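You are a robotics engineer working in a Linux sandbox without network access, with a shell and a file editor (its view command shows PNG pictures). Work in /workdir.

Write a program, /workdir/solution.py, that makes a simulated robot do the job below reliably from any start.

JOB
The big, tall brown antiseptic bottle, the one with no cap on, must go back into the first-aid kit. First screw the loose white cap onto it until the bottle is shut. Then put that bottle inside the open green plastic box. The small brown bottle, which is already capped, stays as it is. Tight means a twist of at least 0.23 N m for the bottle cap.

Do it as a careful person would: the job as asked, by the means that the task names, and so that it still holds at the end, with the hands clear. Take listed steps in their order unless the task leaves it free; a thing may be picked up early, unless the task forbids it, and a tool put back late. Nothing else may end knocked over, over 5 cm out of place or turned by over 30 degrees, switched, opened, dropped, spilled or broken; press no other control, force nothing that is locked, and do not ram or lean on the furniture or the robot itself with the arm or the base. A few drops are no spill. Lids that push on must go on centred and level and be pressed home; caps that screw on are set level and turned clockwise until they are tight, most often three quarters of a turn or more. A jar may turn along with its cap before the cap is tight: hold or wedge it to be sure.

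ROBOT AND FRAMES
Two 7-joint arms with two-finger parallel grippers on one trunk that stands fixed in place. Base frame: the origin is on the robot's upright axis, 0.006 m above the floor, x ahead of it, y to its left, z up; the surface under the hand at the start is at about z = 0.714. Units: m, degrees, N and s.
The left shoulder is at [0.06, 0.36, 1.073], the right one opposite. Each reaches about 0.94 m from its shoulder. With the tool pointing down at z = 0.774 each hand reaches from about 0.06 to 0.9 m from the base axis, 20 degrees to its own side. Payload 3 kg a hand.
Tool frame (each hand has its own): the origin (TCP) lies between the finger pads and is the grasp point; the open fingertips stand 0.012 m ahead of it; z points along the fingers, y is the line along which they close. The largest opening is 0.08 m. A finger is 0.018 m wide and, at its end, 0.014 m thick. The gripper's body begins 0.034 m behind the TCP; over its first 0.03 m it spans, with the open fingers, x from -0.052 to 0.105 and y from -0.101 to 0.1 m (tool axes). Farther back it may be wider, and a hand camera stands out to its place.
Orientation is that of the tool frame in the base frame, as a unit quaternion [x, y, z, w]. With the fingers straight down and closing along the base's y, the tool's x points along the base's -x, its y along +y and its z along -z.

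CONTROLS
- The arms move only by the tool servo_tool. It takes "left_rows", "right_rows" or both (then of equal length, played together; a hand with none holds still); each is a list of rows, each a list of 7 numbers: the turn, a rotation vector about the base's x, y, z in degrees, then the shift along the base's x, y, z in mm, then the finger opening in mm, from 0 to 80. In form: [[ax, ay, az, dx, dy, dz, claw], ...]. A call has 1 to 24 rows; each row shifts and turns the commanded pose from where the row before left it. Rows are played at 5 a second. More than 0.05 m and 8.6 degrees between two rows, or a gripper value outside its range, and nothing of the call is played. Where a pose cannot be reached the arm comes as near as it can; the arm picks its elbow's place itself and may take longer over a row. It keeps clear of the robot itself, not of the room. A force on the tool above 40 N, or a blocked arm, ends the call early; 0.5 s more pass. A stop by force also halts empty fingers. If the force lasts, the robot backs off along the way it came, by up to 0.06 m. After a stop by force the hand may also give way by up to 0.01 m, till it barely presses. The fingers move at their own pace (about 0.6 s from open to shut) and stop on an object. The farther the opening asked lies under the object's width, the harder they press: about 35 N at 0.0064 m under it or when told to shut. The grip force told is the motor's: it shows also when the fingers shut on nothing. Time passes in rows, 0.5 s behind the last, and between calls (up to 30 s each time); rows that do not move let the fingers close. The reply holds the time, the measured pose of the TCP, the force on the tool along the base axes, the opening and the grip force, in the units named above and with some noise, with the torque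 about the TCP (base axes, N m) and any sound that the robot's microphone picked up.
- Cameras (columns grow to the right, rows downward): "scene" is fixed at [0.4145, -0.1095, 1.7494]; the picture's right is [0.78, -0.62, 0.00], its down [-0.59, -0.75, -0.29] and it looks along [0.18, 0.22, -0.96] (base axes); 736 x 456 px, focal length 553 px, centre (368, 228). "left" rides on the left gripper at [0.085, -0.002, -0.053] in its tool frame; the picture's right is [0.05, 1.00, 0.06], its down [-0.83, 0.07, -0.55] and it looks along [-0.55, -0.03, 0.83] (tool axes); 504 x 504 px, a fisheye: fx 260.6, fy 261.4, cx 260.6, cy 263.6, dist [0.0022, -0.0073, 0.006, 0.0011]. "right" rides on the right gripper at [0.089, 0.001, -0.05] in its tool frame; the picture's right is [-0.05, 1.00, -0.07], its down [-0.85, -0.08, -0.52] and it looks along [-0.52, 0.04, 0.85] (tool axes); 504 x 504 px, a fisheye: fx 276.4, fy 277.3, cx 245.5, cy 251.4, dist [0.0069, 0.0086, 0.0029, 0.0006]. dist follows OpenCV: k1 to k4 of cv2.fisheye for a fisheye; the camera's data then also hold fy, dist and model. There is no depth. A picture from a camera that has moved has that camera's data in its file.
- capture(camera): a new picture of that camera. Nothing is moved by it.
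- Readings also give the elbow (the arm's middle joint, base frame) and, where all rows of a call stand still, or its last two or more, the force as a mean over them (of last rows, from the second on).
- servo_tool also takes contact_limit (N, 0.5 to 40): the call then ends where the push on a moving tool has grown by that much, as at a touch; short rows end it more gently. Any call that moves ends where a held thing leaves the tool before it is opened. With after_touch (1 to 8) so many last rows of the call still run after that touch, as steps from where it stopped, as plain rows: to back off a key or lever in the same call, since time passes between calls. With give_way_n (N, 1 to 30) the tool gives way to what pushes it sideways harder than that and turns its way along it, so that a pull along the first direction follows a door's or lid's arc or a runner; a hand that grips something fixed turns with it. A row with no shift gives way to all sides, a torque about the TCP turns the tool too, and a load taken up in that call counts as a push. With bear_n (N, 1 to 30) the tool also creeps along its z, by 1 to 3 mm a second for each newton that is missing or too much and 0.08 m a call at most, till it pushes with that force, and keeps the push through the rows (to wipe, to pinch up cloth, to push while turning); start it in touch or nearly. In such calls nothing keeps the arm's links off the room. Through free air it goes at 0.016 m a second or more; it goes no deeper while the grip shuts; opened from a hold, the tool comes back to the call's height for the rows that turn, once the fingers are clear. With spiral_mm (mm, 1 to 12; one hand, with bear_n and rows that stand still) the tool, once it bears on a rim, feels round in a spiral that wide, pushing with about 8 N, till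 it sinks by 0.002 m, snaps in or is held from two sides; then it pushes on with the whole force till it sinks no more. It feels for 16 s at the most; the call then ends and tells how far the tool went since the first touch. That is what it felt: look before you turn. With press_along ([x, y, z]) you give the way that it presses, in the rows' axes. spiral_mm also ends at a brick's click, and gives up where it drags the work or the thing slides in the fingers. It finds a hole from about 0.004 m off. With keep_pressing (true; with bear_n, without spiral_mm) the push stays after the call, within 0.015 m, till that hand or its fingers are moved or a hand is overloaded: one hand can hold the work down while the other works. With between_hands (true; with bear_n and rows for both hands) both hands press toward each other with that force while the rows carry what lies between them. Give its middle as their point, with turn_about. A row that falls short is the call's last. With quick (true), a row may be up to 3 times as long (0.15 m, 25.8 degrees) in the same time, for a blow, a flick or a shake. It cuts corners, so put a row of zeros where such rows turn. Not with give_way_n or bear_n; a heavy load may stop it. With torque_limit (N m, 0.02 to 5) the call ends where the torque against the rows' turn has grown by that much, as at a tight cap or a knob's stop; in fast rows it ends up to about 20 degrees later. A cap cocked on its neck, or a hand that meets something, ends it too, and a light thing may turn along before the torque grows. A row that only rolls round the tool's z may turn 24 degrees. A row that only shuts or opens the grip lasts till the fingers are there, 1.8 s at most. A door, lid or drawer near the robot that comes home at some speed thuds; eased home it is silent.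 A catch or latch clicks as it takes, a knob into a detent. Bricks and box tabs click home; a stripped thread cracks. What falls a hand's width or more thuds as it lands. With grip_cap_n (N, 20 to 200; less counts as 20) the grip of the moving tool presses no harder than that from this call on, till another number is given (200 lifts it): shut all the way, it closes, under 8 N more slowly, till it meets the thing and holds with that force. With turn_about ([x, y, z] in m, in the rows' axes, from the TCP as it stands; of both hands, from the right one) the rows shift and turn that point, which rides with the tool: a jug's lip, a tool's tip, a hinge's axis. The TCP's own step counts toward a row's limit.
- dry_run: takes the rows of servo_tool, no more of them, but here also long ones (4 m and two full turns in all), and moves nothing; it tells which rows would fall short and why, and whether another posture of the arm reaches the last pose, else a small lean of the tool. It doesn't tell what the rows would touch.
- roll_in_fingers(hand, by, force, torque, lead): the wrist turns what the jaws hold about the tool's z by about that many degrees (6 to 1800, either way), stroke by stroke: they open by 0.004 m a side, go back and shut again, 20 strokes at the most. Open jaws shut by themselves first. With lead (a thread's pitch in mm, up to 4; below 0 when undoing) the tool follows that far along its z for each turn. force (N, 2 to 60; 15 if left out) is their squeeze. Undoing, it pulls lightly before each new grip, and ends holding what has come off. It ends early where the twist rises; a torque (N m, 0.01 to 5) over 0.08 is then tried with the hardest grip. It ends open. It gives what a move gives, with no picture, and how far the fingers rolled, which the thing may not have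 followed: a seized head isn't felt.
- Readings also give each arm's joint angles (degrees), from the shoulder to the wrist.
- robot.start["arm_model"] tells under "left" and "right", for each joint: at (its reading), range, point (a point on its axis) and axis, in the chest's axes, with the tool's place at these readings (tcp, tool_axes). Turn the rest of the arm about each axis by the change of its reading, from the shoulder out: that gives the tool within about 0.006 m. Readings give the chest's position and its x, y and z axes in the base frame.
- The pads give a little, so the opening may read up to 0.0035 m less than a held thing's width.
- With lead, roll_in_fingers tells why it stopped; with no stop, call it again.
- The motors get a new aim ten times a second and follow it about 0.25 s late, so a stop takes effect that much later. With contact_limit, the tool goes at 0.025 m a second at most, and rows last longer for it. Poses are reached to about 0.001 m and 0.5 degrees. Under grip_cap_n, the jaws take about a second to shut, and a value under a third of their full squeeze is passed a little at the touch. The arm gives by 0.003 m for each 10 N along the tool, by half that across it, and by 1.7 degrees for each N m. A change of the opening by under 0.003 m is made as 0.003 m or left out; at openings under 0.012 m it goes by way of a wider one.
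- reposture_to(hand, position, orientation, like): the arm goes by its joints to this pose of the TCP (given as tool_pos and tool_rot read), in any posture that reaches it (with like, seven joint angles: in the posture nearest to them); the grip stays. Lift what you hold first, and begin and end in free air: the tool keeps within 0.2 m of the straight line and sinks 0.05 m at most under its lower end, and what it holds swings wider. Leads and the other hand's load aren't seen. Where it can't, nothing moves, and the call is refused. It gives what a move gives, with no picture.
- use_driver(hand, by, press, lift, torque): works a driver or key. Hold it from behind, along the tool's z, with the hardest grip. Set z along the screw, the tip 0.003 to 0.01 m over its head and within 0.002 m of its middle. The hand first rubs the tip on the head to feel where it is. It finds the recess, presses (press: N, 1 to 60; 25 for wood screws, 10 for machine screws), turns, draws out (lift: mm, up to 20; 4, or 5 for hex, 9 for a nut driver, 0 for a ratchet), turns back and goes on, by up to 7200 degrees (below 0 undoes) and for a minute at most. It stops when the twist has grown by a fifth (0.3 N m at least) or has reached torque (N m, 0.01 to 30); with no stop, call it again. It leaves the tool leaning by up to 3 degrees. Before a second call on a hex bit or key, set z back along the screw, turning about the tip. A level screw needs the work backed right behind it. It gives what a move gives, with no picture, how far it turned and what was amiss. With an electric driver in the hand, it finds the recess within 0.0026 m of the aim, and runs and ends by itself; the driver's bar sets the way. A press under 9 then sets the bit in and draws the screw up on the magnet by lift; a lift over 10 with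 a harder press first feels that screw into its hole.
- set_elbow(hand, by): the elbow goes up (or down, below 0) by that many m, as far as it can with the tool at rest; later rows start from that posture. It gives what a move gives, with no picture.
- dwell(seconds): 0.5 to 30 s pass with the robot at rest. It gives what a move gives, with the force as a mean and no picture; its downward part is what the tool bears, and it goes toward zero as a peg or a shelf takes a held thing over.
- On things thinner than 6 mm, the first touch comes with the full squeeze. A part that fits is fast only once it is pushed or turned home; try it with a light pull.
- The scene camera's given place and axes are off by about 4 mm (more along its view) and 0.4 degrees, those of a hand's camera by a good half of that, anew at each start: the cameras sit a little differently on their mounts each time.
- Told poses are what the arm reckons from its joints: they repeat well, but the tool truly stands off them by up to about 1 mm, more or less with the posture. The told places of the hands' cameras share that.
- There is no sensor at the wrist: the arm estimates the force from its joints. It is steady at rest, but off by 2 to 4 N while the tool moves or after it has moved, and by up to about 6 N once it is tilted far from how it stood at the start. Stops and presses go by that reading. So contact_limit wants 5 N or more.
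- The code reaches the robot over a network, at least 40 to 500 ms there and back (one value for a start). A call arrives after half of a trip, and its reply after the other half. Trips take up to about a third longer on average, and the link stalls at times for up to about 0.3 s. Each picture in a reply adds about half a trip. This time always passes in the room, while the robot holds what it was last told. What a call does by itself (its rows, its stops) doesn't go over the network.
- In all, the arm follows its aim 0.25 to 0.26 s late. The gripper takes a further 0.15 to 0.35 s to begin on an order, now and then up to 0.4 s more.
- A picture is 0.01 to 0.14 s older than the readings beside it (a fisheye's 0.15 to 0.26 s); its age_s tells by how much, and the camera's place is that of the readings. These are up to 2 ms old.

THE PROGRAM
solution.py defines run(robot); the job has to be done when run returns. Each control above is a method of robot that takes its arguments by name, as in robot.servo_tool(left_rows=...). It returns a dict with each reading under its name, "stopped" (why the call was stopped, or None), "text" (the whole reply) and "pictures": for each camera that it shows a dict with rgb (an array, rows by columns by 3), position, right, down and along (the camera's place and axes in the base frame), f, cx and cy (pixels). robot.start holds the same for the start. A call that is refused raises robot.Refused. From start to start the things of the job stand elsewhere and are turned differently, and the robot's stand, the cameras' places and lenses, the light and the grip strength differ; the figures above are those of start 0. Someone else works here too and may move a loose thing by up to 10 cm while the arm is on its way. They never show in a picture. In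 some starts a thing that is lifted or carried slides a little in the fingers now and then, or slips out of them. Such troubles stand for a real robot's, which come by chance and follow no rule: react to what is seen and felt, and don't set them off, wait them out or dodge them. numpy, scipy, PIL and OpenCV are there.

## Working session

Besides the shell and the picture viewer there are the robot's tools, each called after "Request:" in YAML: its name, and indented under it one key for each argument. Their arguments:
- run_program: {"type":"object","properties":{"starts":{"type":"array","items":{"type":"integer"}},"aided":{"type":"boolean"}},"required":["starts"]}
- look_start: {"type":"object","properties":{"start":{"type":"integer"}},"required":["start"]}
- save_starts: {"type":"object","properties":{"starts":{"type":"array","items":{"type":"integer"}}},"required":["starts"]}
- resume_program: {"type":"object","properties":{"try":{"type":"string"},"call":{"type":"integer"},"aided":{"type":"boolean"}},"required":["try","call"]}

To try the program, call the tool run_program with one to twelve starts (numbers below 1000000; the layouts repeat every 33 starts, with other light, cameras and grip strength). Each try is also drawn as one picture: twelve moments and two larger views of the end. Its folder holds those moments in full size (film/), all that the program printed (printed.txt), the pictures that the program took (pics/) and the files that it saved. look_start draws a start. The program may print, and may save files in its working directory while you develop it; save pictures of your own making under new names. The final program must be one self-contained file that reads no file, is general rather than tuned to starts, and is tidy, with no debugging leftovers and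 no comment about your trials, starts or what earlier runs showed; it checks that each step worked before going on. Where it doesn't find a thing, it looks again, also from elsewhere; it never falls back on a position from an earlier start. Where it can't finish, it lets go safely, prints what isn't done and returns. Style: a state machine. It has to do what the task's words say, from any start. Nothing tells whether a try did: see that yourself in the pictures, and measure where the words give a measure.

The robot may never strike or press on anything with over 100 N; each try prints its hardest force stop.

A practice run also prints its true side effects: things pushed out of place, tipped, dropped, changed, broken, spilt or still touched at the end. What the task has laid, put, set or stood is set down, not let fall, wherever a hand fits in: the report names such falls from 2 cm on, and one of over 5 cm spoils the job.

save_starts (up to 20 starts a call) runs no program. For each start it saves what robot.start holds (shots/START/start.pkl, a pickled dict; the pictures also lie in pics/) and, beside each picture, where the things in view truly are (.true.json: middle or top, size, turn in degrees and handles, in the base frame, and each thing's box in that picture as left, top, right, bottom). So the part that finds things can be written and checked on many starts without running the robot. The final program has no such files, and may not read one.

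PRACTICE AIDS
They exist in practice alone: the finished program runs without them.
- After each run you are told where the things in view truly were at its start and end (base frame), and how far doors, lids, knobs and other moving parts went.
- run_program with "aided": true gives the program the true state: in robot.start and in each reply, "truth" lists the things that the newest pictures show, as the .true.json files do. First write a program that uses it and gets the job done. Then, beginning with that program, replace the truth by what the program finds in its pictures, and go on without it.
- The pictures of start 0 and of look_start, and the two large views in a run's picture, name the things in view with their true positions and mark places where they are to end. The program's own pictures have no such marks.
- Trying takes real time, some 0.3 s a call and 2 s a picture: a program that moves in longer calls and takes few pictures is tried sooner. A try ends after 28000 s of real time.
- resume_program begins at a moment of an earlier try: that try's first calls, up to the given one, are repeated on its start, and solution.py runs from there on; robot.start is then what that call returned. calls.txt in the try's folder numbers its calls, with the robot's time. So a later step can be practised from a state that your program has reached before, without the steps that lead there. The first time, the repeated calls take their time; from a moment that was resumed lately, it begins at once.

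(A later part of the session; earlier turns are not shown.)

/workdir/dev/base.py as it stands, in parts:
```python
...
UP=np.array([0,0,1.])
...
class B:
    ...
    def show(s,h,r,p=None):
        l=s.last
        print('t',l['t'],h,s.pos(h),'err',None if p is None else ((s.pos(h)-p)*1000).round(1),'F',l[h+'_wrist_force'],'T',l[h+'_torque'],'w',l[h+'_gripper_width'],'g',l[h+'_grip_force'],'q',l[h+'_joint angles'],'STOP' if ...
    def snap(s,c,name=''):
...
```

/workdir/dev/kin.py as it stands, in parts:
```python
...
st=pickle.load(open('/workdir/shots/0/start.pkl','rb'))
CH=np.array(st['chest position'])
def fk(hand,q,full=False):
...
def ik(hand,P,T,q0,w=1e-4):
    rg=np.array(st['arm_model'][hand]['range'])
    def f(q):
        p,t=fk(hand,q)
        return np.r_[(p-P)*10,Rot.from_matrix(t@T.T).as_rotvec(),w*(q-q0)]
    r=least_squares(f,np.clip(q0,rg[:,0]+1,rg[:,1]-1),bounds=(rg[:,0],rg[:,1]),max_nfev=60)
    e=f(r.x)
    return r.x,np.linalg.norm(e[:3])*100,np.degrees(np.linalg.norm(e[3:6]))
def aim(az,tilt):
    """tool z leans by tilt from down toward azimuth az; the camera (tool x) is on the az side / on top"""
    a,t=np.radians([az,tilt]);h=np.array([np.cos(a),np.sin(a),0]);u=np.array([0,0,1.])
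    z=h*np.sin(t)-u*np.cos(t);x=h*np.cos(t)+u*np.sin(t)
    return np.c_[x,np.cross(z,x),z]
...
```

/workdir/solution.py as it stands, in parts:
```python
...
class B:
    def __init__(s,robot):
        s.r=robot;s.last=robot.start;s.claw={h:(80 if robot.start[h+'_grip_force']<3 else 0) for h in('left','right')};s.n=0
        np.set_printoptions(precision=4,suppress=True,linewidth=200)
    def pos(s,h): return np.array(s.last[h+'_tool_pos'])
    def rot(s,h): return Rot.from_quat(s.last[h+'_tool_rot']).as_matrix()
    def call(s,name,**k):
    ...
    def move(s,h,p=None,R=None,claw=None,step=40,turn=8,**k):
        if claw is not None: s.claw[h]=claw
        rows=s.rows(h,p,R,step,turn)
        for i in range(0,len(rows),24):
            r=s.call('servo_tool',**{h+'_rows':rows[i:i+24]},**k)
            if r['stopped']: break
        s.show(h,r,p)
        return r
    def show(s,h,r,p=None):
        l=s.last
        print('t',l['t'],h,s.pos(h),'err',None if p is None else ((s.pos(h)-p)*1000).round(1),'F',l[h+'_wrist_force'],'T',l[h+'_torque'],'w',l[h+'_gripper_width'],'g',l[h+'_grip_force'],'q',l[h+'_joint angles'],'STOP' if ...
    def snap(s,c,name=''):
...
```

```bash
cd /workdir/runs/; sed -n 16,21p 010_start0/printed.txt | cut -c1-170; cd ..; python3 - <<'E'
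import pickle,cv2,numpy as np
exec(open('dev/base.py').read())
def project(p,P):
    d=P-p['position'];x,y,z=d@p['right'],d@p['down'],d@p['along']
    r=np.hypot(x,y)+1e-12;t=np.arctan2(r,z);k=p['dist'];t=t*(1+k[0]*t**2+k[1]*t**4+k[2]*t**6+k[3]*t**8)
    return np.stack([p['cx']+p['f']*t*x/r,p['cy']+p['fy']*t*y/r],-1)
out=[]
for f,c,ctr,ax in(('runs/003_start0/snap08_right_side2.pkl','right',[.471,.048,.714],[1,0,0]),('runs/004_start0/snap05_right_pre.pkl','right',[.459,-.079,.714],[1,0,0]),('runs/004_start0/snap10_left_look.pkl','left',[.46,-.079,.714],[0,1,0])):
    p=pickle.load(open(f,'rb'))['pictures'][c]
    u,v=np.meshgrid(np.arange(-200,200)*.0002,.145-np.arange(780)*.0002)
    P=np.array(ctr)+u[...,None]*np.array(ax)+v[...,None]*UP
    m=project(p,P).astype(np.float32)
    im=cv2.convertScaleAbs(cv2.remap(p['rgb'][...,::-1].copy(),m[...,0]-.5,m[...,1]-.5,cv2.INTER_CUBIC),alpha=1.5)
    for z in range(0,141,10):
        y=int((145-z)*5);cv2.line(im,(0,y),(400,y),(0,255,0),1);cv2.putText(im,str(z),(0,y),0,.4,(0,255,255))
    for x in range(0,400,50): cv2.line(im,(x,0),(x,780),(0,160,0),1)
    out.append(im)
cv2.imwrite('dev/m1.png',np.hstack(out))
E
```

```text
140.8 [ 0.4612 -0.08    0.8494] az 113.8 F [0.8, 1.2, 0.4] Tz 0.17 RF [-0.4, -1.1, -0.8] RTz 0.11 0.0224  {}
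143.4 [ 0.4612 -0.08    0.8491] az 108.2 F [1.3, -0.1, 0.6] Tz 0.18 RF [-0.9, -0.6, -2.0] RTz 0.0 0.0224  {}
146.1 [ 0.4611 -0.0799  0.8491] az 102.3 F [1.9, -0.3, -0.1] Tz 0.38 RF [-2.7, -0.4, -1.6] RTz -0.2 0.0224  {}
     [([0.461, -0.079, 0.78], 90.0, 0), ([0.461, -0.079, 0.839], -83.0, 0)]
149.7 [ 0.4608 -0.0797  0.8491] az 96.6 F [1.8, -1.6, -0.1] Tz 0.4 RF [-3.1, 0.3, -0.9] RTz -0.29 0.0224  {}
152.3 [ 0.4611 -0.08    0.8488] az 90.6 F [1.1, -0.7, 0.4] Tz 0.35 RF [-1.7, -1.0, -1.9] RTz -0.22 0.0224  {}
```

View /workdir/dev/m1.png

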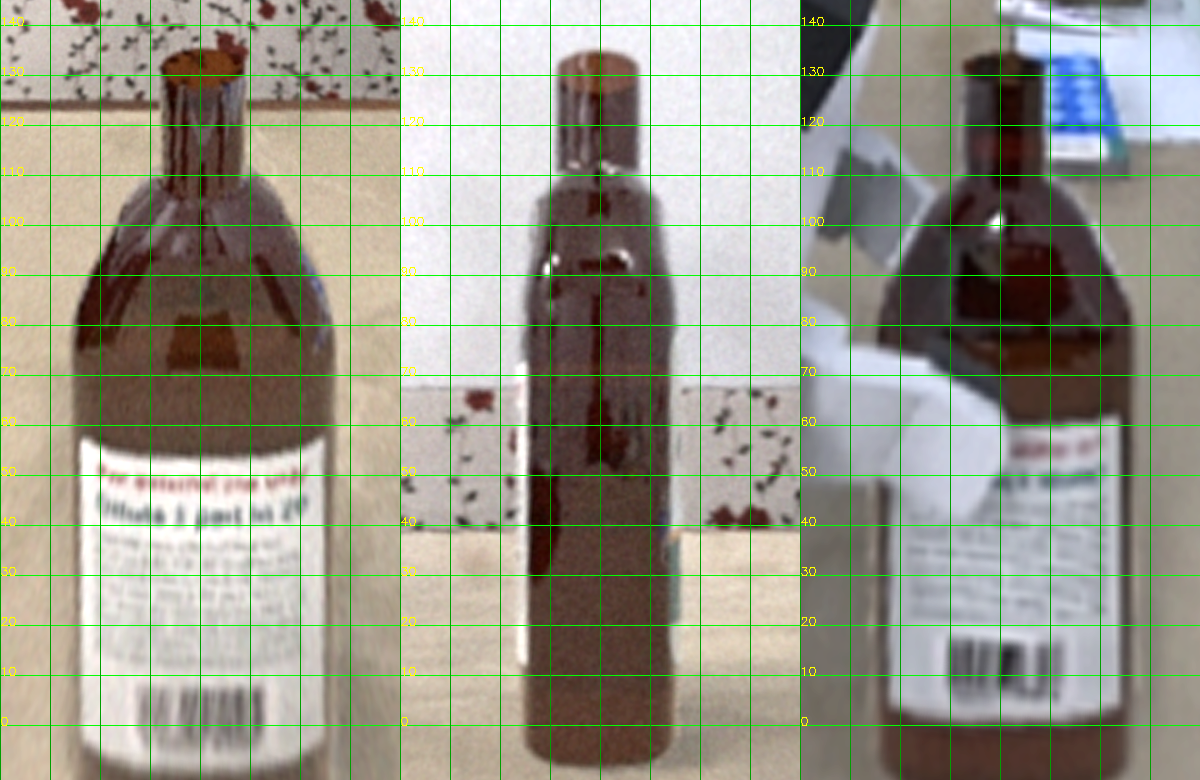

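```bash
cd /workdir; mkdir -p src; python3 - <<'E'
import sys;sys.path.insert(0,'dev')
from kin import *
np.set_printoptions(precision=3,suppress=True,linewidth=200)
for h,p,az,t,q0 in (('left',[.56,.30,1.02],110,0,[7,0,0,125,0,50,-60]),('right',[.56,-.38,1.02],250,0,[-2,0,0,125,0,50,-70]),('left',[.58,.30,1.0],110,0,[7,0,0,125,0,50,-60]),('right',[.58,-.38,1.0],250,0,[-2,0,0,125,0,50,-70]),('right',[.45,-.25,.88],270,-60,[0,30,0,140,70,50,-160]),('right',[.45,-.135,.795],270,-60,[0,30,0,140,70,50,-160]),('right',[.45,-.2,.795],270,-60,[0,30,0,140,70,50,-160])):
    q,e,a=ik(h,np.array(p),aim(az,t),np.array(q0,float));print(h,p,q.round(),round(e,1),fk(h,q,True)[2][[3,4]].ravel())
E
cat > src/arms.py <<'E'


# ---------------------------------------------------------------- arms

def attitude(azimuth, lean=0.0):
    """Tool axes with the camera toward azimuth and the fingers leaning that way from straight down."""
    out, a = heading(azimuth), np.radians(lean)
    x, z = out * np.cos(a) + UP * np.sin(a), out * np.sin(a) - UP * np.cos(a)
    return np.column_stack([x, np.cross(z, x), z])


class Hand:
    """One arm. Its jaws stay level, so a pose is a position, an azimuth and a lean."""

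    def __init__(self, robot, readings, name):
        self.robot, self.readings, self.name = robot, readings, name
        self.rest, self.mid_azimuth, self.rest_joints = REST[name]
        self.shoulder = np.array(SHOULDER[name])
        self.claw = 80.0
        self.resync()

    pos = property(lambda self: np.array(self.readings[self.name + "_tool_pos"]))
    axes = property(lambda self: Rotation.from_quat(self.readings[self.name + "_tool_rot"]).as_matrix())
    width = property(lambda self: self.readings[self.name + "_gripper_width"])
    force = property(lambda self: np.array(self.readings[self.name + "_wrist_force"]))
    twist = property(lambda self: self.readings[self.name + "_torque"][2])

    def wrapped(self, azimuth):
        """The same azimuth, counted within the wrist's range."""
        return self.mid_azimuth + wrap(azimuth - self.mid_azimuth)

    def resync(self):
        """Takes the measured pose as the commanded one."""
        self.goal, self.goal_axes = self.pos, self.axes
        _, y, z = self.goal_axes.T
        self.azimuth = self.wrapped(bearing(y) - 90)
        self.lean = np.degrees(np.arctan2(z @ heading(self.azimuth), -z[2]))

    def call(self, control, **arguments):
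        reply = getattr(self.robot, control)(**arguments)
        self.readings.update(reply)
        return reply

    def play(self, rows, **options):
        return self.call("servo_tool", **{self.name + "_rows": rows}, **options)

    def rows_to(self, pos, azimuth, lean, step, turn):
        """Rows to a pose, each with the pose it commands. Rounding is carried from row to row."""
        swing = np.hypot(azimuth - self.azimuth, lean - self.lean)
        count = int(max(1, np.ceil(np.linalg.norm(pos - self.goal) / step), np.ceil(swing / turn)))
        at, axes, rows = self.goal, self.goal_axes, []
        for share in np.arange(1, count + 1) / count:
            wanted = attitude(self.azimuth + share * (azimuth - self.azimuth), self.lean + share * (lean - self.lean))
            spin = Rotation.from_matrix(wanted @ axes.T).as_rotvec(degrees=True)
            spin = (spin * min(1.0, 8.4 / (np.linalg.norm(spin) + 1e-9))).round(1)
            shift = ((self.goal + share * (pos - self.goal) - at) * 1000).round(1)
            at, axes = at + shift / 1000, Rotation.from_rotvec(spin, degrees=True).as_matrix() @ axes
            rows.append(([*map(float, spin), *map(float, shift), self.claw], at, axes))
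        return rows

    def move(self, pos, azimuth=None, lean=None, step=0.04, turn=7.5, **options):
        """Goes straight to a pose. Returns False if the move ended early or fell short."""
        azimuth = self.azimuth if azimuth is None else self.wrapped(azimuth)
        lean = self.lean if lean is None else lean
        rows = self.rows_to(np.asarray(pos, float), azimuth, lean, step, turn)
        for first in range(0, len(rows), 24):
            part = rows[first:first + 24]
            reply = self.play([row for row, _, _ in part], **options)
            if reply["stopped"] or "out of reach" in reply["text"]:
                self.resync()
                return False
            _, self.goal, self.goal_axes = part[-1]
        self.azimuth, self.lean = azimuth, lean
        return True

    def settle(self, pos, azimuth=None, lean=None, within=0.0005):
        """Moves to a pose in free air and trims what the arm misses it by."""
        if not self.move(pos, azimuth, lean, step=0.02):
            return False
        for _ in range(4):
            miss = self.pos - pos
            if np.linalg.norm(miss[:2]) < within and abs(miss[2]) < 0.001:
                break
            self.goal = self.goal + 0.6 * miss
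            self.move(pos)
        return True

    def reaches(self, pos, azimuth, lean):
        rows = self.rows_to(np.asarray(pos, float), self.wrapped(azimuth), lean, step=0.06, turn=8.4)
        reply = self.robot.dry_run(**{self.name + "_rows": [row for row, _, _ in rows[:24]]})
        return "every row is in reach" in reply["text"]

    def jaws(self, opening_mm, force=200):
        """Opens or shuts the jaws and returns the opening once they have come to rest."""
        self.claw = float(opening_mm)
        for _ in range(3):
            self.play([[0, 0, 0, 0, 0, 0, self.claw]], grip_cap_n=force)
            if abs(self.width * 1000 - self.claw) < 2 or (self.claw == 0 and self.readings[self.name + "_grip_force"] > 10):
                break
        return self.width

    def press(self, newtons, rows=4, **options):
        """Creeps along the fingers until the tool pushes with that force."""
        self.play([[0, 0, 0, 0, 0, 0, self.claw]] * rows, bear_n=newtons, **options)
        self.goal = self.pos

    def park(self):
        """Goes up and to the side, from where the camera overlooks the table."""
        if self.pos[2] < self.rest[2] - 0.06:
            self.move([*self.goal[:2], self.rest[2] - 0.04])
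        self.move(self.rest, self.mid_azimuth, 0.0)
        if np.abs(np.subtract(self.readings[self.name + "_joint angles"], self.rest_joints)).max() > 20:
            try:
                self.call("reposture_to", hand=self.name, position=list(self.rest), like=list(self.rest_joints),
                          orientation=Rotation.from_matrix(attitude(self.mid_azimuth)).as_quat().tolist())
            except self.robot.Refused:
                return
            self.resync()
E
cat > src/head.py <<'E'
import cv2
import numpy as np
from scipy import ndimage
from scipy.optimize import least_squares
from scipy.spatial.transform import Rotation

UP = np.array([0.0, 0.0, 1.0])
SHOULDER = {"left": (0.06, 0.36, 1.073), "right": (0.06, -0.36, 1.073)}
# Resting pose of each hand: position, azimuth, joint angles.
REST = {"left": ((0.58, 0.30, 1.0), 110.0, (7, 4, 0, 124, 0, 52, -63)),
        "right": ((0.58, -0.38, 1.0), 250.0, (-2, 4, 0, 124, 0, 52, -72))}


def heading(degrees):
    return np.array([np.cos(np.radians(degrees)), np.sin(np.radians(degrees)), 0.0])


def bearing(vector):
    return float(np.degrees(np.arctan2(vector[1], vector[0])))


def wrap(degrees, period=360.0):
    return (degrees + period / 2) % period - period / 2
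E
cat > dev/spy.py <<'E'


import pickle, time
class Spy:
    """Development wrapper: logs every call and keeps every picture with its readings."""
    def __init__(s, robot):
        s.r = robot; s.start = robot.start; s.Refused = robot.Refused; s.last = dict(robot.start); s.n = 0; s.k = 0; s.tag = ''
        s.log = open('log.txt', 'w')
    def __getattr__(s, name):
        def f(**k):
            r = getattr(s.r, name)(**k); s.k += 1
            s.last.update({a: b for a, b in r.items() if a != 'pictures'})
            if name == 'capture':
                s.n += 1; pickle.dump({**s.last, **r}, open(f"snap{s.n:02d}_{k['camera']}_{s.tag}.pkl", 'wb'))
                T = [(t['name'][:3], t['centre'], t['yaw'], t['tilt']) for t in r.get('truth', []) if t['name'] == 'bottle cap' and t['centre'][0] < .66 or t['name'] == 'antiseptic bottle' and t['size'][2] > .12]
                print(s.k, 'capture', s.n, k['camera'], s.tag, T, file=s.log, flush=True)
            else:
                h = k.get('hand') or ('left' if 'left_rows' in k else 'right'); l = s.last; o = 'left' if h == 'right' else 'right'
                extra = [x[:150] for x in r['text'].split('\n') if not x.startswith(('t:', 'left_', 'right_', 'chest', 'left joints', 'right joints'))]
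                print(s.k, l['t'], name[:5], h[0], {a[:7]: b for a, b in k.items() if np.isscalar(b) and a != 'hand'}, l[h + '_tool_pos'], 'F', l[h + '_wrist_force'], 'Tz', l[h + '_torque'][2], l[o + '_torque'][2], 'w', l[h + '_gripper_width'], l[h + '_grip_force'], 'q', [int(x) for x in l[h + '_joint angles']], extra or '', file=s.log, flush=True)
            return r
        return f
E
cat > dev/aided.py <<'E'

def run(robot):
    robot=Spy(robot);rd=dict(robot.start)
    L,R=Hand(robot,rd,'left'),Hand(robot,rd,'right');K={}
    def look(c,tag):
        robot.tag=tag;T=robot.capture(camera=c)['truth']
        for t in T:
            if t['name']=='antiseptic bottle' and t['size'][2]>.12: K['b']=t
            if t['name']=='first-aid box': K['x']=t
            if t['name']=='bottle cap' and not (t['tilt']>80 and t['centre'][0]>.66): K['c']=t
    def foot(k): return np.array([*K[k]['centre'][:2],tz])
    for h in sorted((L,R),key=lambda h:-abs(h.pos[1])): h.park()
    for c in('scene','left','right'): look(c,'survey')
    tz=K['x']['foot_top_z'][0]
    def shift(h,W,yaw,gz):
        d=wrap(yaw-K['b']['yaw'],180);az=(150 if h is L else 210)-d/2
        for hh in(.23,.16):
            for i in range(3):
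                P=foot('b');h.move(P+UP*hh,az,0);look(h.name,'bottle')
                if np.linalg.norm(P-foot('b'))<.004: break
                print('bottle moved',P,foot('b'));h.move(P+UP*.23)
        d=wrap(yaw-K['b']['yaw'],180)
        h.move(foot('b')+UP*gz,step=.01);print('neck',h.jaws(0));look(h.name,'ingrip')
        h.move(h.goal+UP*lift,step=.005);print(h.move(W+UP*(gz+lift),az+d,step=.015,turn=6),h.width);look(h.name,'ingrip')
        h.move(W+UP*(gz-.001),step=.003,contact_limit=6);h.jaws(80);h.move(W+UP*.23);look(h.name,'bottle')
    C=foot('c');W=np.array([.45,min(-.08,C[1]-.17),tz])
    h=L if foot('b')[1]>-.08 else R
    P=foot('b');u=(W-P)/np.linalg.norm(W-P);t=np.clip((C-P)@u,0,np.linalg.norm(W-P));lift=.03 if np.linalg.norm(P+t*u-C)<.05 else .008
    shift(h,W,90,.121)
    if h is R: R.park()
    W=foot('b')
    L.move(W+UP*.26,170,0)
    for az,lean,back,hh in((170,-20,.07,.19),(170,0,0,.155),(95,0,0,.2),(20,0,0,.155)):
        L.move(W+UP*hh+heading(az)*back,az,lean);look('left','calib')
    L.move(W+[0,.08,.27],90,0)
    az=270+wrap(K['b']['yaw']-90,180);H=W+heading(az)*.014+UP*.078;z=attitude(az,-60)[:,2]
    R.move(H-z*.07+UP*.1,az,-60);R.move(H-z*.07);look('right','prehold')
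    R.move(H,step=.01);print('hold',R.jaws(0));R.move(H-UP*.0015);look('right','hold')
    L.move(W+UP*.2,90,0);look('left','neck');L.move(W+UP*.15,90,0);look('left','neck')
    N=foot('b');L.move(W+UP*.22)
    L.move(foot('c')+UP*.22);look('left','cap')
    for hh in(.12,.055):
        for i in range(3):
            P=foot('c');L.move(P+UP*hh);look('left','cap')
            if np.linalg.norm(P-foot('c'))<.004: break
            print('cap moved',P,foot('c'))
    L.settle(foot('c')+UP*.017);print('cap',L.jaws(0,25));look('left','capheld')
    print(L.move(L.goal+UP*.17,step=.025),L.width);look('left','capheld')
    print(L.move(N+UP*.187,step=.025),L.width);L.settle(N+UP*.157);look('left','capheld')
    if L.width<.015:
        L.park();[look(c,'lost') for c in('scene','left')];print('lost',K['c']);return
    L.press(10,spiral_mm=3);print('seat',L.pos-N);look('left','seated')
    if L.pos[2]-tz>.142: return
    P=L.pos
    for k in range(9):
        L.jaws(32);L.move(P-UP*.0005*min(k,6),122);t0=L.twist-R.twist;L.jaws(0,25)
        L.move(L.goal,62,turn=5);t1=L.twist-R.twist;L.jaws(32);print('twist',round(t1-t0,2),round(t1-L.twist+R.twist,2))
        if t1-L.twist+R.twist>.6: break
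    L.jaws(60);L.move(L.goal+UP*.03,90);look('left','capped');L.move(W+UP*.26,90);look('left','capped')
    R.move(H);R.jaws(80);R.move(H-z*.08);look('right','capped');R.park()
    by=K['x']['yaw']+90;G=foot('x')+heading(by+90)*.032+heading(by)*.005
    h=min((L,R),key=lambda h:np.linalg.norm(G-h.shoulder));az=bearing(G-h.shoulder)
    W2=np.array([G[0]-.3,G[1]*.5-.03,tz]);az2=bearing(W2-h.shoulder);lift=.008
    shift(L,W2,by+az2-az,.126)
    if h is R: L.park()
    h.move(W2+UP*.25,az2,45)
    h.move(G+UP*.2-heading(az)*.1,az,40);look(h.name,'box');h.move(G+UP*.14-heading(az)*.04,az,45);look(h.name,'box')
    h.move(G+UP*.22-heading(az)*.1)
    P=foot('b')+UP*.125;z=attitude(az2,45)[:,2]
    h.move(P-z*.04+UP*.08,az2,45);look(h.name,'final');h.move(P-z*.04);look(h.name,'final');P=foot('b')+UP*.125
    h.move(P,step=.01);print('grip',h.jaws(0));look(h.name,'carry')
    print(h.move(P+UP*.095,step=.02),h.width);look(h.name,'carry')
    print(h.move(G+UP*.22,az,step=.02),h.width);look(h.name,'carry')
    if h.width<.015:
        h.park();[look(c,'lost') for c in('scene','left','right')];print('lost',K['b']);return
    h.move(G+UP*.145,step=.015);look(h.name,'carry');h.move(G+UP*.12,step=.003,contact_limit=6);print('down',h.pos-G,h.force)
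    h.jaws(50);h.move(h.goal-attitude(az,45)[:,2]*.06,step=.015);look(h.name,'placed');print(K['b'],G)
    h.move(h.goal-heading(az)*.1+UP*.08);h.park();look('scene','end')
E
cat src/head.py src/arms.py dev/spy.py dev/aided.py > solution.py
```

```text
left [0.56, 0.3, 1.02] [  7.  -4.  -0. 131.  -0.  53. -63.] 0.0 [0.12  0.353 1.394 0.473 0.311 1.227]
right [0.56, -0.38, 1.02] [ -2.  -5.  -0. 132.  -0.  53. -72.] 0.0 [ 0.117 -0.362  1.395  0.472 -0.376  1.227]
left [0.58, 0.3, 1.0] [  7.   1.  -0. 129.   0.  50. -63.] 0.0 [0.146 0.35  1.388 0.493 0.31  1.207]
right [0.58, -0.38, 1.0] [ -2.   0.  -0. 129.  -0.  50. -72.] 0.0 [ 0.144 -0.363  1.389  0.492 -0.377  1.207]
right [0.45, -0.25, 0.88] [  -3.    8.   -2.  149.   73.   65. -154.] 0.0 [ 0.187 -0.369  1.374  0.412 -0.39   1.052]
right [0.45, -0.135, 0.795] [   3.   25.   10.  142.   93.   54. -165.] 0.0 [ 0.266 -0.334  1.325  0.427 -0.272  0.972]
right [0.45, -0.2, 0.795] [  -2.   24.    5.  143.   85.   58. -165.] 0.0 [ 0.263 -0.358  1.329  0.427 -0.337  0.972]
```

Request:
run_program:
  starts: [1,4,27,25]
  aided: true

```text
start 1: the program ran to its end; ended at 221 s after 142 calls; force stops 0; side effects: none; picture: runs/011_start1/film.png
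truly, at the start (base frame, m): antiseptic bottle middle [0.613, 0.268, 0.783], turned -161.0 degrees; first-aid box middle [0.84, 0.183, 0.754], turned -83.0 degrees; bottle cap middle [0.555, 0.194, 0.727], turned -91.0 degrees; plaster pack middle [0.764, 0.0, 0.722], turned -75.0 degrees; tablet strip middle [0.774, 0.002, 0.73], turned -74.0 degrees; antiseptic bottle middle [0.759, 0.174, 0.732], turned 7.0 degrees; tube cap middle [0.841, 0.012, 0.727], turned 13.0 degrees; ointment tube middle [0.833, 0.048, 0.722], turned 13.0 degrees; bottle cap middle [0.753, 0.216, 0.732], turned 7.0 degrees; medicine spoon middle [0.816, 0.128, 0.723], turned -81.0 degrees
truly, at the end (base frame, m): antiseptic bottle middle [0.538, 0.078, 0.783], turned -14.0 degrees; first-aid box middle [0.84, 0.183, 0.754], turned -83.0 degrees; bottle cap middle [0.538, 0.078, 0.842], turned -36.0 degrees; tablet strip middle [0.713, 0.285, 0.719], turned 11.0 degrees; bottle cap middle [0.753, 0.216, 0.732], turned 7.0 degrees; tape spool middle [0.77, 0.315, 0.729], turned -83.0 degrees; short tablet strip middle [0.772, 0.233, 0.735], turned 97.0 degrees; cotton wool wad middle [0.791, 0.261, 0.725]; antiseptic bottle middle [0.759, 0.174, 0.732], turned 7.0 degrees; eye drop carton middle [0.81, 0.313, 0.732], turned -85.0 degrees; cut tablet strip middle [0.787, 0.207, 0.722], turned -83.0 degrees; vitamin strip middle [0.82, 0.167, 0.722], turned -82.0 degrees; medicine spoon middle [0.816, 0.128, 0.723], turned -81.0 degrees; empty foil wrapper middle [0.847, 0.153, 0.726], its own corners [[0.814, 0.155, 0.725], [0.827, 0.127, 0.726], [0.88, 0.15, 0.725], [0.867, 0.179, 0.724]], 100% lying open; cotton bud pouch middle [0.885, 0.316, 0.724]; tablet strip middle [0.774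, 0.002, 0.73], turned -74.0 degrees
neck 0.0174
True 0.0168
hold 0.0296
cap 0.0223
True 0.0223
True 0.0223
seat [-0.001  -0.0007  0.135 ]
twist -0.0 0.02
twist -0.29 -0.22
twist 0.08 0.03
twist -0.16 -0.06
twist -0.01 0.12
twist 0.42 0.41
twist 0.66 0.83
neck 0.0229
True 0.0229
grip 0.0
True 0.0
False 0.0
lost {'name': 'antiseptic bottle', 'centre': [0.538, 0.078, 0.783], 'size': [0.053, 0.031, 0.132], 'yaw': -14.0, 'tilt': 0, 'foot_top_z': [0.717, 0.849]}

start 4: the program ran to its end; ended at 269 s after 146 calls; force stops 0; side effects: none; picture: runs/011_start4/film.png
truly, at the start (base frame, m): antiseptic bottle middle [0.714, -0.168, 0.777], turned -14.0 degrees; first-aid box middle [0.841, 0.097, 0.748], turned -94.0 degrees; bottle cap middle [0.57, 0.163, 0.721], turned -44.0 degrees; tablet strip middle [0.737, 0.222, 0.713], turned -1.0 degrees; bottle cap middle [0.763, 0.147, 0.726], turned -4.0 degrees; tape spool middle [0.799, 0.24, 0.725], turned -95.0 degrees; short tablet strip middle [0.785, 0.159, 0.729], turned 85.0 degrees; antiseptic bottle middle [0.76, 0.104, 0.726], turned -4.0 degrees; cotton wool wad middle [0.81, 0.188, 0.721]; eye drop carton middle [0.838, 0.23, 0.726], turned -97.0 degrees; cut tablet strip middle [0.794, 0.13, 0.716], turned -94.0 degrees; vitamin strip middle [0.818, 0.085, 0.717], turned -94.0 degrees; medicine spoon middle [0.807, 0.047, 0.717], turned -93.0 degrees; empty foil wrapper middle [0.842, 0.066, 0.72], its own corners [[0.81, 0.075, 0.72], [0.817, 0.044, 0.72], [0.874, 0.057, 0.719], [0.867, 0.087, 0.719]], 100% lying open; tablet strip middle [0.729, -0.032, 0.724], turned -82.0 degrees
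truly, at the end (base frame, m): antiseptic bottle middle [0.849, 0.13, 0.78], turned -4.0 degrees; first-aid box middle [0.841, 0.097, 0.748], turned -94.0 degrees; tablet strip middle [0.737, 0.222, 0.713], turned -1.0 degrees; bottle cap middle [0.849, 0.13, 0.839], turned 51.0 degrees; tape spool middle [0.799, 0.24, 0.725], turned -95.0 degrees; bottle cap middle [0.763, 0.147, 0.726], turned -4.0 degrees; short tablet strip middle [0.785, 0.159, 0.729], turned 85.0 degrees; cotton wool wad middle [0.81, 0.188, 0.721]; eye drop carton middle [0.838, 0.23, 0.726], turned -97.0 degrees; antiseptic bottle middle [0.76, 0.104, 0.726], turned -4.0 degrees; cut tablet strip middle [0.794, 0.13, 0.716], turned -94.0 degrees; vitamin strip middle [0.818, 0.085, 0.717], turned -94.0 degrees; cotton bud pouch middle [0.912, 0.218, 0.718]; medicine spoon middle [0.807, 0.047, 0.717], turned -93.0 degrees; empty foil wrapper middle [0.842, 0.066, 0.72], its own corners [[0.81, 0.075, 0.72], [0.817, 0.044, 0.72], [0.874, 0.057, 0.719], [0.867, 0.087, 0.719]], 100% lying open
neck 0.0173
True 0.0173
hold 0.0292
cap 0.0224
True 0.0224
True 0.0224
seat [-0.0014  0.0008  0.1359]
twist -0.15 0.0
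twist -0.03 -0.13
twist -0.04 -0.1
twist -0.06 -0.04
twist -0.31 -0.09
twist 0.72 0.65
neck 0.0228
True 0.0228
grip 0.0224
True 0.0224
True 0.0224
down [-0.00132003  0.00182673  0.1241    ] [-0.1 -0.9  1.1]
{'name': 'antiseptic bottle', 'centre': [0.849, 0.13, 0.78], 'size': [0.053, 0.031, 0.132], 'yaw': -4.0, 'tilt': 0, 'foot_top_z': [0.714, 0.846]} [0.84822003 0.12857327 0.711     ]

start 27: the program ran to its end; ended at 211 s after 142 calls; force stops 1, the hardest at 40 N; side effects: none; picture: runs/011_start27/film.png
truly, at the start (base frame, m): antiseptic bottle middle [0.686, -0.102, 0.781], turned -82.0 degrees; first-aid box middle [0.895, -0.003, 0.752], turned -95.0 degrees; bottle cap middle [0.644, 0.075, 0.725], turned -102.0 degrees; tablet strip middle [0.793, 0.124, 0.717], turned -2.0 degrees; tape spool middle [0.855, 0.14, 0.727], turned 84.0 degrees
truly, at the end (base frame, m): antiseptic bottle middle [0.904, 0.029, 0.784], turned -5.0 degrees; first-aid box middle [0.895, -0.004, 0.752], turned -95.0 degrees; tablet strip middle [0.793, 0.124, 0.717], turned -2.0 degrees; tape spool middle [0.855, 0.14, 0.727], turned 84.0 degrees; bottle cap middle [0.818, 0.048, 0.73], turned -5.0 degrees; plaster pack middle [0.786, -0.114, 0.72], turned -95.0 degrees; tablet strip middle [0.796, -0.116, 0.728], turned -95.0 degrees; short tablet strip middle [0.839, 0.06, 0.733], turned 84.0 degrees; tube cap middle [0.858, -0.171, 0.725], turned 0.0 degrees; eye drop carton middle [0.894, 0.13, 0.729], turned -98.0 degrees
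truly, parts that move: left bench drawer slides from 0 (shut) to 330 (open) mm: 0 at the start, 0 to 0 on the way, 0 at the end
neck 0.0175
True 0.0175
hold 0.0293
cap 0.0227
True 0.0227
True 0.0227
seat [-0.0003  0.001   0.1355]
twist 0.07 -0.15
twist -0.07 -0.19
twist 0.08 0.14
twist 0.04 -0.08
twist -0.04 -0.11
twist 0.52 0.69
neck 0.0228
True 0.0228
grip 0.0226
True 0.0226
True 0.0226
down [-0.00156996  0.00195755  0.1235    ] [-1.4  3.4  0. ]
{'name': 'antiseptic bottle', 'centre': [0.904, 0.029, 0.784], 'size': [0.053, 0.031, 0.132], 'yaw': -5.0, 'tilt': 0, 'foot_top_z': [0.718, 0.85]} [0.90276996 0.02844245 0.715     ]

start 25: the program ran to its end; ended at 209 s after 141 calls; force stops 0; side effects: none; picture: runs/011_start25/film.png
truly, at the start (base frame, m): antiseptic bottle middle [0.463, -0.05, 0.78], turned 111.0 degrees; first-aid box middle [0.838, -0.084, 0.751], turned -95.0 degrees; bottle cap middle [0.574, -0.024, 0.724], turned -145.0 degrees; tablet strip middle [0.736, 0.043, 0.716], turned -2.0 degrees; tablet strip middle [0.711, -0.238, 0.726], turned -80.0 degrees; plaster pack middle [0.701, -0.239, 0.719], turned -80.0 degrees; tape spool middle [0.797, 0.06, 0.727], turned -96.0 degrees; bottle cap middle [0.76, -0.033, 0.729], turned -5.0 degrees; short tablet strip middle [0.782, -0.021, 0.732], turned 84.0 degrees; eye drop carton middle [0.836, 0.05, 0.728], turned -98.0 degrees; cotton wool wad middle [0.808, 0.008, 0.723]
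truly, at the end (base frame, m): antiseptic bottle middle [0.846, -0.053, 0.783], turned -6.0 degrees; first-aid box middle [0.838, -0.084, 0.751], turned -95.0 degrees; tablet strip middle [0.711, -0.238, 0.726], turned -80.0 degrees; plaster pack middle [0.701, -0.239, 0.719], turned -80.0 degrees; tube cap middle [0.801, -0.251, 0.724], turned 0.0 degrees; ointment tube middle [0.801, -0.214, 0.719], turned 0.0 degrees; tablet strip middle [0.736, 0.043, 0.716], turned -2.0 degrees; crepe bandage middle [0.854, -0.21, 0.735]; tape spool middle [0.797, 0.06, 0.727], turned -96.0 degrees; medicine spoon middle [0.803, -0.133, 0.72], turned -94.0 degrees; antiseptic bottle middle [0.756, -0.076, 0.729], turned -5.0 degrees; eye drop carton middle [0.836, 0.05, 0.728], turned -98.0 degrees
neck 0.0171
True 0.0171
hold 0.0294
cap 0.0225
True 0.0225
True 0.0225
seat [-0.0004  0.0007  0.1358]
twist -0.02 0.0
twist -0.14 0.0
twist 0.21 0.12
twist -0.06 0.2
twist 0.03 -0.01
twist 0.87 0.79
neck 0.0228
True 0.0228
grip 0.0231
True 0.0231
True 0.0231
down [ 0.00013004 -0.00064245  0.1292    ] [-1.5 -1.2 -0.3]
{'name': 'antiseptic bottle', 'centre': [0.846, -0.053, 0.783], 'size': [0.053, 0.031, 0.132], 'yaw': -6.0, 'tilt': 0, 'foot_top_z': [0.717, 0.849]} [ 0.84576996 -0.05255755  0.714     ]
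```

```bash
cd /workdir/runs; for s in 1 4 27 25; do echo == $s; grep -E "reach|limit at|repos|sound|thud|left the" 011_start$s/log.txt | cut -c1-380 | head -5; done; sed -n '123,137p' 011_start1/log.txt | cut -c1-170
```

```text
== 1
21 32.3 servo l {} [0.4491, -0.0785, 0.961] F [-0.6, -1.2, 0.8] Tz 0.0 0.18 w 0.0795 0.0 q [114, 98, -106, 111, 92, 108, 119] ['left hand out of reach, approached as far as the arm can: row 11 (row 11: joint 2, 7 at its end (1 is at the shoulder); short by 0.002 m and 9.0 degre']
128 207.2 servo l {} [0.5126, 0.0913, 0.913] F [0.2, -1.3, -0.2] Tz 0.08 0.12 w 0.0795 0.0 q [32, 14, -1, 153, 0, -33, -180] ['left hand out of reach, approached as far as the arm can: row 2 (row 2: joint 6 at its end (1 is at the shoulder); short by 0.019 m and 1.0 degrees)']
130 208.5 servo l {} [0.517, 0.0889, 0.9049] F [-0.5, -0.5, 0.8] Tz 0.1 0.06 w 0.0795 0.0 q [33, 16, -3, 152, -1, -32, -187] ['left hand out of reach, approached as far as the arm can: row 2 (row 2: joint 6 at its end (1 is at the shoulder); short by 0.01 m and 8.0 degrees)']
135 213.6 servo l {} [0.5959, 0.1034, 0.9379] F [-1.5, -1.3, -0.2] Tz 0.15 0.09 w 0.0 18.4 q [39, 21, -24, 138, -36, -32, -209] ['left hand out of reach, approached as far as the arm can: row 5 (row 5: joint 6, 7 at its end (1 is at the shoulder); short by 0.015 m and 9.0 degrees']
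138 215.9 servo l {} [0.5968, 0.1033, 0.9611] F [0.2, -1.6, 0.1] Tz 0.13 0.2 w 0.0 18.4 q [39, 19, -26, 137, -46, -32, -209] ['left hand out of reach, approached as far as the arm can: row 1 (row 1: joint 6, 7 at its end (1 is at the shoulder); short by 0.034 m and 9.0 degrees']
== 4
21 39.1 repos r {} [0.5802, -0.3799, 1.0001] F [1.1, 0.4, 0.3] Tz -0.01 0.12 w 0.0796 0.0 q [-12, 0, 10, 129, 0, 50, -72] 
104 203.0 repos r {} [0.5797, -0.3804, 1.0002] F [2.5, 0.2, 0.0] Tz -0.04 -0.03 w 0.0796 0.1 q [-7, 0, 5, 129, 0, 50, -72] 
145 268.8 repos l {} [0.5802, 0.3005, 1.0007] F [0.0, -0.1, 2.0] Tz -0.03 -0.02 w 0.0503 0.0 q [-7, 0, 14, 128, 0, 50, -63] 
== 27
11 13.9 servo r {'grip_ca': 200} [0.6861, -0.102, 0.8367] F [0.7, 0.9, 1.5] Tz -0.02 0.03 w 0.0175 28.0 q [26, 39, -4, 96, 3, 44, -13] ['stops so far: 1, the hardest at 40 N', 'stopped in row 1 (right hand): the force on the tool passed its limit at 40 N (the readings are from after the stop); the commanded pose is now the me']
21 27.2 repos r {} [0.5799, -0.3798, 0.9997] F [0.3, 1.0, 0.0] Tz 0.11 0.04 w 0.08 0.0 q [20, 0, -22, 129, 0, 50, -72] ['stops so far: 1, the hardest at 40 N']
140 207.1 servo l {} [0.6956, 0.1655, 0.9755] F [-0.2, 3.4, -2.4] Tz -0.42 -0.04 w 0.0496 0.1 q [-31, 30, 41, 115, -90, 0, -209] ['left hand out of reach, approached as far as the arm can: row 4 (row 4: joint 7 at its end (1 is at the shoulder); short by 0.019 m and 5.0 degrees)', 'stops so far: 1, the hardest at 40 N']
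141 211.3 repos l {} [0.5798, 0.3003, 0.9997] F [-1.8, 1.5, 0.3] Tz 0.2 0.0 w 0.0496 0.2 q [0, 0, 7, 128, 0, 50, -63] ['stops so far: 1, the hardest at 40 N']
== 25
113 162.1 servo l {} [0.5738, 0.2481, 0.9923] F [-0.4, -0.9, 1.1] Tz 0.12 -0.1 w 0.0801 0.1 q [-60, 98, 110, 122, -87, 111, -208] ['left hand out of reach, approached as far as the arm can: row 21 (row 21: joint 2, 7 at its end (1 is at the shoulder); short by 0.009 m and 5.0 degre']
114 166.6 repos l {} [0.5799, 0.3002, 0.9995] F [0.2, -0.2, 0.7] Tz -0.03 -0.1 w 0.0801 0.1 q [1, 0, 5, 128, 0, 50, -63] 
139 204.3 servo r {} [0.5884, -0.3596, 0.9961] F [-1.0, 0.2, 0.5] Tz -0.18 0.08 w 0.0501 0.0 q [-60, 27, 54, 109, -164, -32, -186] ['right hand out of reach, approached as far as the arm can: row 9 (row 9: joint 5, 6 at its end (1 is at the shoulder); short by 0.023 m and 6.0 degree']
140 209.0 repos r {} [0.58, -0.3801, 1.0004] F [-0.1, 0.1, -0.9] Tz 0.07 -0.04 w 0.0501 0.1 q [-9, 0, 7, 129, 0, 50, -72] 
123 200.4 servo l {} [0.7991, 0.2231, 0.8538] F [-0.7, -0.5, -1.0] Tz 0.08 -0.04 w 0.0795 0.1 q [20, 49, -21, 96, -55, -18, -118] 
124 capture 33 left box [('ant', [0.538, 0.078, 0.783], -14.0, 0)]
125 202.7 servo l {} [0.7413, 0.2332, 0.9333] F [0.4, -1.1, -1.3] Tz 0.19 0.09 w 0.0795 0.2 q [25, 31, -25, 114, -55, -17, -122] 
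126 204.8 servo l {} [0.5118, 0.0916, 0.9473] F [-0.2, -1.1, -0.2] Tz 0.11 -0.08 w 0.0795 0.1 q [83, 15, -59, 153, -25, -30, -151] 
127 capture 34 left final [('ant', [0.538, 0.078, 0.783], -14.0, 0), ('bot', [0.538, 0.078, 0.842], -36.0, 0)]
128 207.2 servo l {} [0.5126, 0.0913, 0.913] F [0.2, -1.3, -0.2] Tz 0.08 0.12 w 0.0795 0.0 q [32, 14, -1, 153, 0, -33, -180] ['left hand out of reach, approached as far a
129 capture 35 left final [('ant', [0.538, 0.078, 0.783], -14.0, 0), ('bot', [0.538, 0.078, 0.842], -36.0, 0)]
130 208.5 servo l {} [0.517, 0.0889, 0.9049] F [-0.5, -0.5, 0.8] Tz 0.1 0.06 w 0.0795 0.0 q [33, 16, -3, 152, -1, -32, -187] ['left hand out of reach, approached as far a
131 210.2 servo l {'grip_ca': 200} [0.517, 0.0889, 0.905] F [-0.4, -0.5, 0.8] Tz 0.11 0.05 w 0.0 17.8 q [33, 16, -3, 152, -1, -32, -187] 
132 capture 36 left carry [('ant', [0.538, 0.078, 0.783], -14.0, 0), ('bot', [0.538, 0.078, 0.842], -36.0, 0)]
133 211.6 servo l {} [0.5379, 0.0782, 0.9366] F [-0.9, -0.1, -1.4] Tz 0.04 0.02 w 0.0 18.0 q [36, 12, -7, 149, -4, -26, -201] 
134 capture 37 left carry [('ant', [0.538, 0.078, 0.783], -14.0, 0), ('bot', [0.538, 0.078, 0.842], -36.0, 0)]
135 213.6 servo l {} [0.5959, 0.1034, 0.9379] F [-1.5, -1.3, -0.2] Tz 0.15 0.09 w 0.0 18.4 q [39, 21, -24, 138, -36, -32, -209] ['left hand out of reach, approached as fa
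136 capture 38 left carry [('ant', [0.538, 0.078, 0.783], -14.0, 0), ('bot', [0.538, 0.078, 0.842], -36.0, 0)]
137 215.0 servo l {} [0.5967, 0.1029, 0.9621] F [0.5, -1.1, 0.0] Tz 0.01 0.21 w 0.0 18.2 q [39, 19, -26, 137, -46, -32, -210] 
```

```bash
cd /workdir/runs; for s in 1 4 27 25; do ls -l --time-style=full-iso 011_start$s/snap01* 011_start$s/film.png | awk '{print $7}' | cut -c1-8 | xargs; done; f(){ sed -E 's/ F \[[^]]*\] Tz [-0-9. ]* w/ w/' | cut -c1-120; }; sed -n '6,30p' 011_start1/log.txt | grep -v capt| f; echo; sed -n '100,113p' 011_start25/log.txt | grep -v capt|f; echo; sed -n '9,14p' 011_start27/log.txt | cut -c1-150
```

```text
00:00:00 20:12:26
00:00:00 20:12:27
00:00:00 20:12:26
00:00:00 20:12:27
6 9.2 servo l {} [0.6131, 0.2684, 0.947] w 0.08 0.1 q [6, 11, 2, 123, 0, 45, -55] 
8 10.6 servo l {} [0.6136, 0.2681, 0.877] w 0.08 0.1 q [6, 18, 2, 124, -1, 36, -55] 
10 12.4 servo l {} [0.6131, 0.2684, 0.8381] w 0.08 0.0 q [6, 23, 2, 124, -1, 31, -54] 
11 14.1 servo l {'grip_ca': 200} [0.613, 0.2685, 0.8385] w 0.0174 22.9 q [6, 23, 2, 124, -1, 31, -54] 
13 16.5 servo l {} [0.6128, 0.2682, 0.8672] w 0.0168 22.9 q [6, 19, 3, 125, -1, 35, -55] 
14 22.0 servo l {} [0.4625, -0.0535, 0.868] w 0.0168 22.7 q [43, 22, 2, 121, -1, 36, 46] 
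15 23.0 servo l {} [0.45, -0.08, 0.8678] w 0.0168 23.4 q [46, 23, 2, 119, -1, 37, 55] 
17 25.2 servo l {'contact': 6} [0.4502, -0.0804, 0.8572] w 0.0168 22.9 q [46, 24, 2, 119, -1, 36, 55] ["stopped in row 6
18 26.9 servo l {'grip_ca': 200} [0.4502, -0.0804, 0.8572] w 0.0795 0.1 q [46, 24, 2, 119, -1, 36, 55] 
19 28.2 servo l {} [0.4496, -0.0792, 0.9473] w 0.0795 0.0 q [49, 15, -1, 118, 0, 46, 79] 
21 32.3 servo l {} [0.4491, -0.0785, 0.961] w 0.0795 0.0 q [114, 98, -106, 111, 92, 108, 119] ['left hand out of reach, 
22 34.6 servo l {} [0.3806, -0.0691, 0.9068] w 0.0795 0.0 q [134, 82, -90, 125, 80, 78, 56] 
24 36.1 servo l {} [0.4492, -0.0813, 0.872] w 0.0795 0.0 q [121, 82, -85, 115, 83, 76, 28] 
26 39.1 servo l {} [0.4493, -0.0814, 0.9174] w 0.0795 0.0 q [118, 73, -87, 112, 75, 81, -54] 
28 42.1 servo l {} [0.4493, -0.0814, 0.8723] w 0.0795 0.0 q [115, 69, -79, 113, 74, 73, -138] 
30 45.1 servo l {} [0.4489, -0.001, 0.9868] w 0.0795 0.0 q [122, 67, -97, 122, 67, 84, -90] 

101 143.4 servo l {} [0.4487, -0.1947, 0.8731] w 0.0603 0.1 q [44, 36, 12, 97, -9, 47, 73] 
103 145.2 servo l {} [0.4492, -0.1943, 0.8393] w 0.0603 0.0 q [44, 39, 11, 96, -10, 44, 73] 
104 146.6 servo l {'grip_ca': 200} [0.4493, -0.1942, 0.8392] w 0.0228 27.2 q [44, 39, 11, 96, -10, 44, 73] 
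106 148.0 servo l {} [0.4494, -0.1941, 0.8475] w 0.0228 26.8 q [44, 38, 11, 97, -10, 44, 73] 
107 151.7 servo l {} [0.5462, -0.0568, 0.8474] w 0.0228 27.4 q [15, 36, 27, 105, -23, 43, -17] 
109 153.7 servo l {'contact': 6} [0.5462, -0.0568, 0.8391] w 0.0228 26.9 q [15, 37, 26, 105, -23, 42, -17] ["stopped in 
110 155.2 servo l {'grip_ca': 200} [0.5462, -0.0568, 0.8391] w 0.0801 0.0 q [15, 37, 26, 105, -23, 42, -17] 
111 156.5 servo l {} [0.5456, -0.0565, 0.9446] w 0.0801 0.1 q [8, 28, 36, 104, -20, 53, -44] 
113 162.1 servo l {} [0.5738, 0.2481, 0.9923] w 0.0801 0.1 q [-60, 98, 110, 122, -87, 111, -208] ['left hand out of reac

9 capture 5 right bottle [('ant', [0.686, -0.102, 0.781], -82.0, 0), ('bot', [0.644, 0.075, 0.725], -102.0, 0)]
10 12.4 servo r {} [0.6857, -0.102, 0.836] F [0.9, 1.5, 0.9] Tz 0.04 0.03 w 0.08 0.1 q [26, 39, -4, 96, 3, 44, -13] 
11 13.9 servo r {'grip_ca': 200} [0.6861, -0.102, 0.8367] F [0.7, 0.9, 1.5] Tz -0.02 0.03 w 0.0175 28.0 q [26, 39, -4, 96, 3, 44, -13] ['stops so far:
12 capture 6 right ingrip [('ant', [0.686, -0.102, 0.781], -81.0, 0), ('bot', [0.644, 0.075, 0.725], -102.0, 0)]
13 15.0 servo r {} [0.6865, -0.1021, 0.8451] F [-0.5, 0.5, -0.4] Tz 0.07 0.02 w 0.0175 27.7 q [26, 38, -4, 96, 3, 45, -13] ['stops so far: 1, the hard
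14 19.0 servo r {} [0.4504, -0.0947, 0.8453] F [1.6, 1.1, 0.0] Tz -0.11 0.04 w 0.0175 28.3 q [37, 12, -3, 142, 1, 25, 7] ['stops so far: 1, the hardes
```

```bash
cd /workdir; python3 - <<'E'
s=open('src/arms.py').read()
s=s.replace("bearing(y) - 90","bearing(y) + 90")
s=s.replace('''    def press(self''','''    def grip(self, size, force=200):
        """Closes gently on a thing of about that size and returns the width held."""
        if self.width > size + 0.014:
            self.jaws(round(size * 1000) + 10)
        self.jaws(0, 20)
        return self.jaws(0, force) if force > 20 else self.width

    def press(self''')
open('src/arms.py','w').write(s)
s=open('src/head.py').read()
s=s.replace("(0.58, 0.30, 1.0), 110.0, (7, 4, 0, 124, 0, 52, -63)","(0.62, 0.30, 1.0), 110.0, (6, 8, 0, 120, 0, 52, -64)").replace("(0.58, -0.38, 1.0), 250.0, (-2, 4, 0, 124, 0, 52, -72)","(0.62, -0.38, 1.0), 250.0, (-2, 8, 0, 120, 0, 52, -72)")
s=s.replace("110.0, (6, 8, 0, 120, 0, 52, -64)","90.0, (6, 8, 0, 120, 0, 52, -84)").replace("250.0, (-2, 8, 0, 120, 0, 52, -72)","270.0, (-2, 8, 0, 120, 0, 52, -92)")
open('src/head.py','w').write(s)
s=open('dev/aided.py').read()
s=s.replace("print('neck',h.jaws(0))","print('neck',h.grip(.018),rd[h.name+'_grip_force'])").replace("R.jaws(0))","R.grip(.03))").replace("print('cap',L.jaws(0,25))","print('cap',L.grip(.023,25))").replace("print('grip',h.jaws(0))","print('grip',h.grip(.023))")
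i=s.index("    h=min((L,R),key=lambda h:np.linalg.norm(G");j=s.index("    h.move(G+UP*.2-heading")
s=s[:i]+"    h=L;az=bearing(G-h.shoulder);az2=90+wrap(K['b']['yaw']-90,180)-(by-az)\n"+s[j:]
s=s.replace(",45)",",40)").replace("print('twist',round(t1-t0,2),round(t1-L.twist+R.twist,2))","print(round(t1-t0,2),round(t1-L.twist+R.twist,2),end=' | ')").replace("print(K['b'],G)","pass")
s=s.replace("    tz=K['x']['foot_top_z'][0]\n","    tz=K['x']['foot_top_z'][0]\n")
open('dev/aided.py','w').write(s)
E
cat src/head.py src/arms.py dev/spy.py dev/aided.py > solution.py
```

```text
(no output)
```

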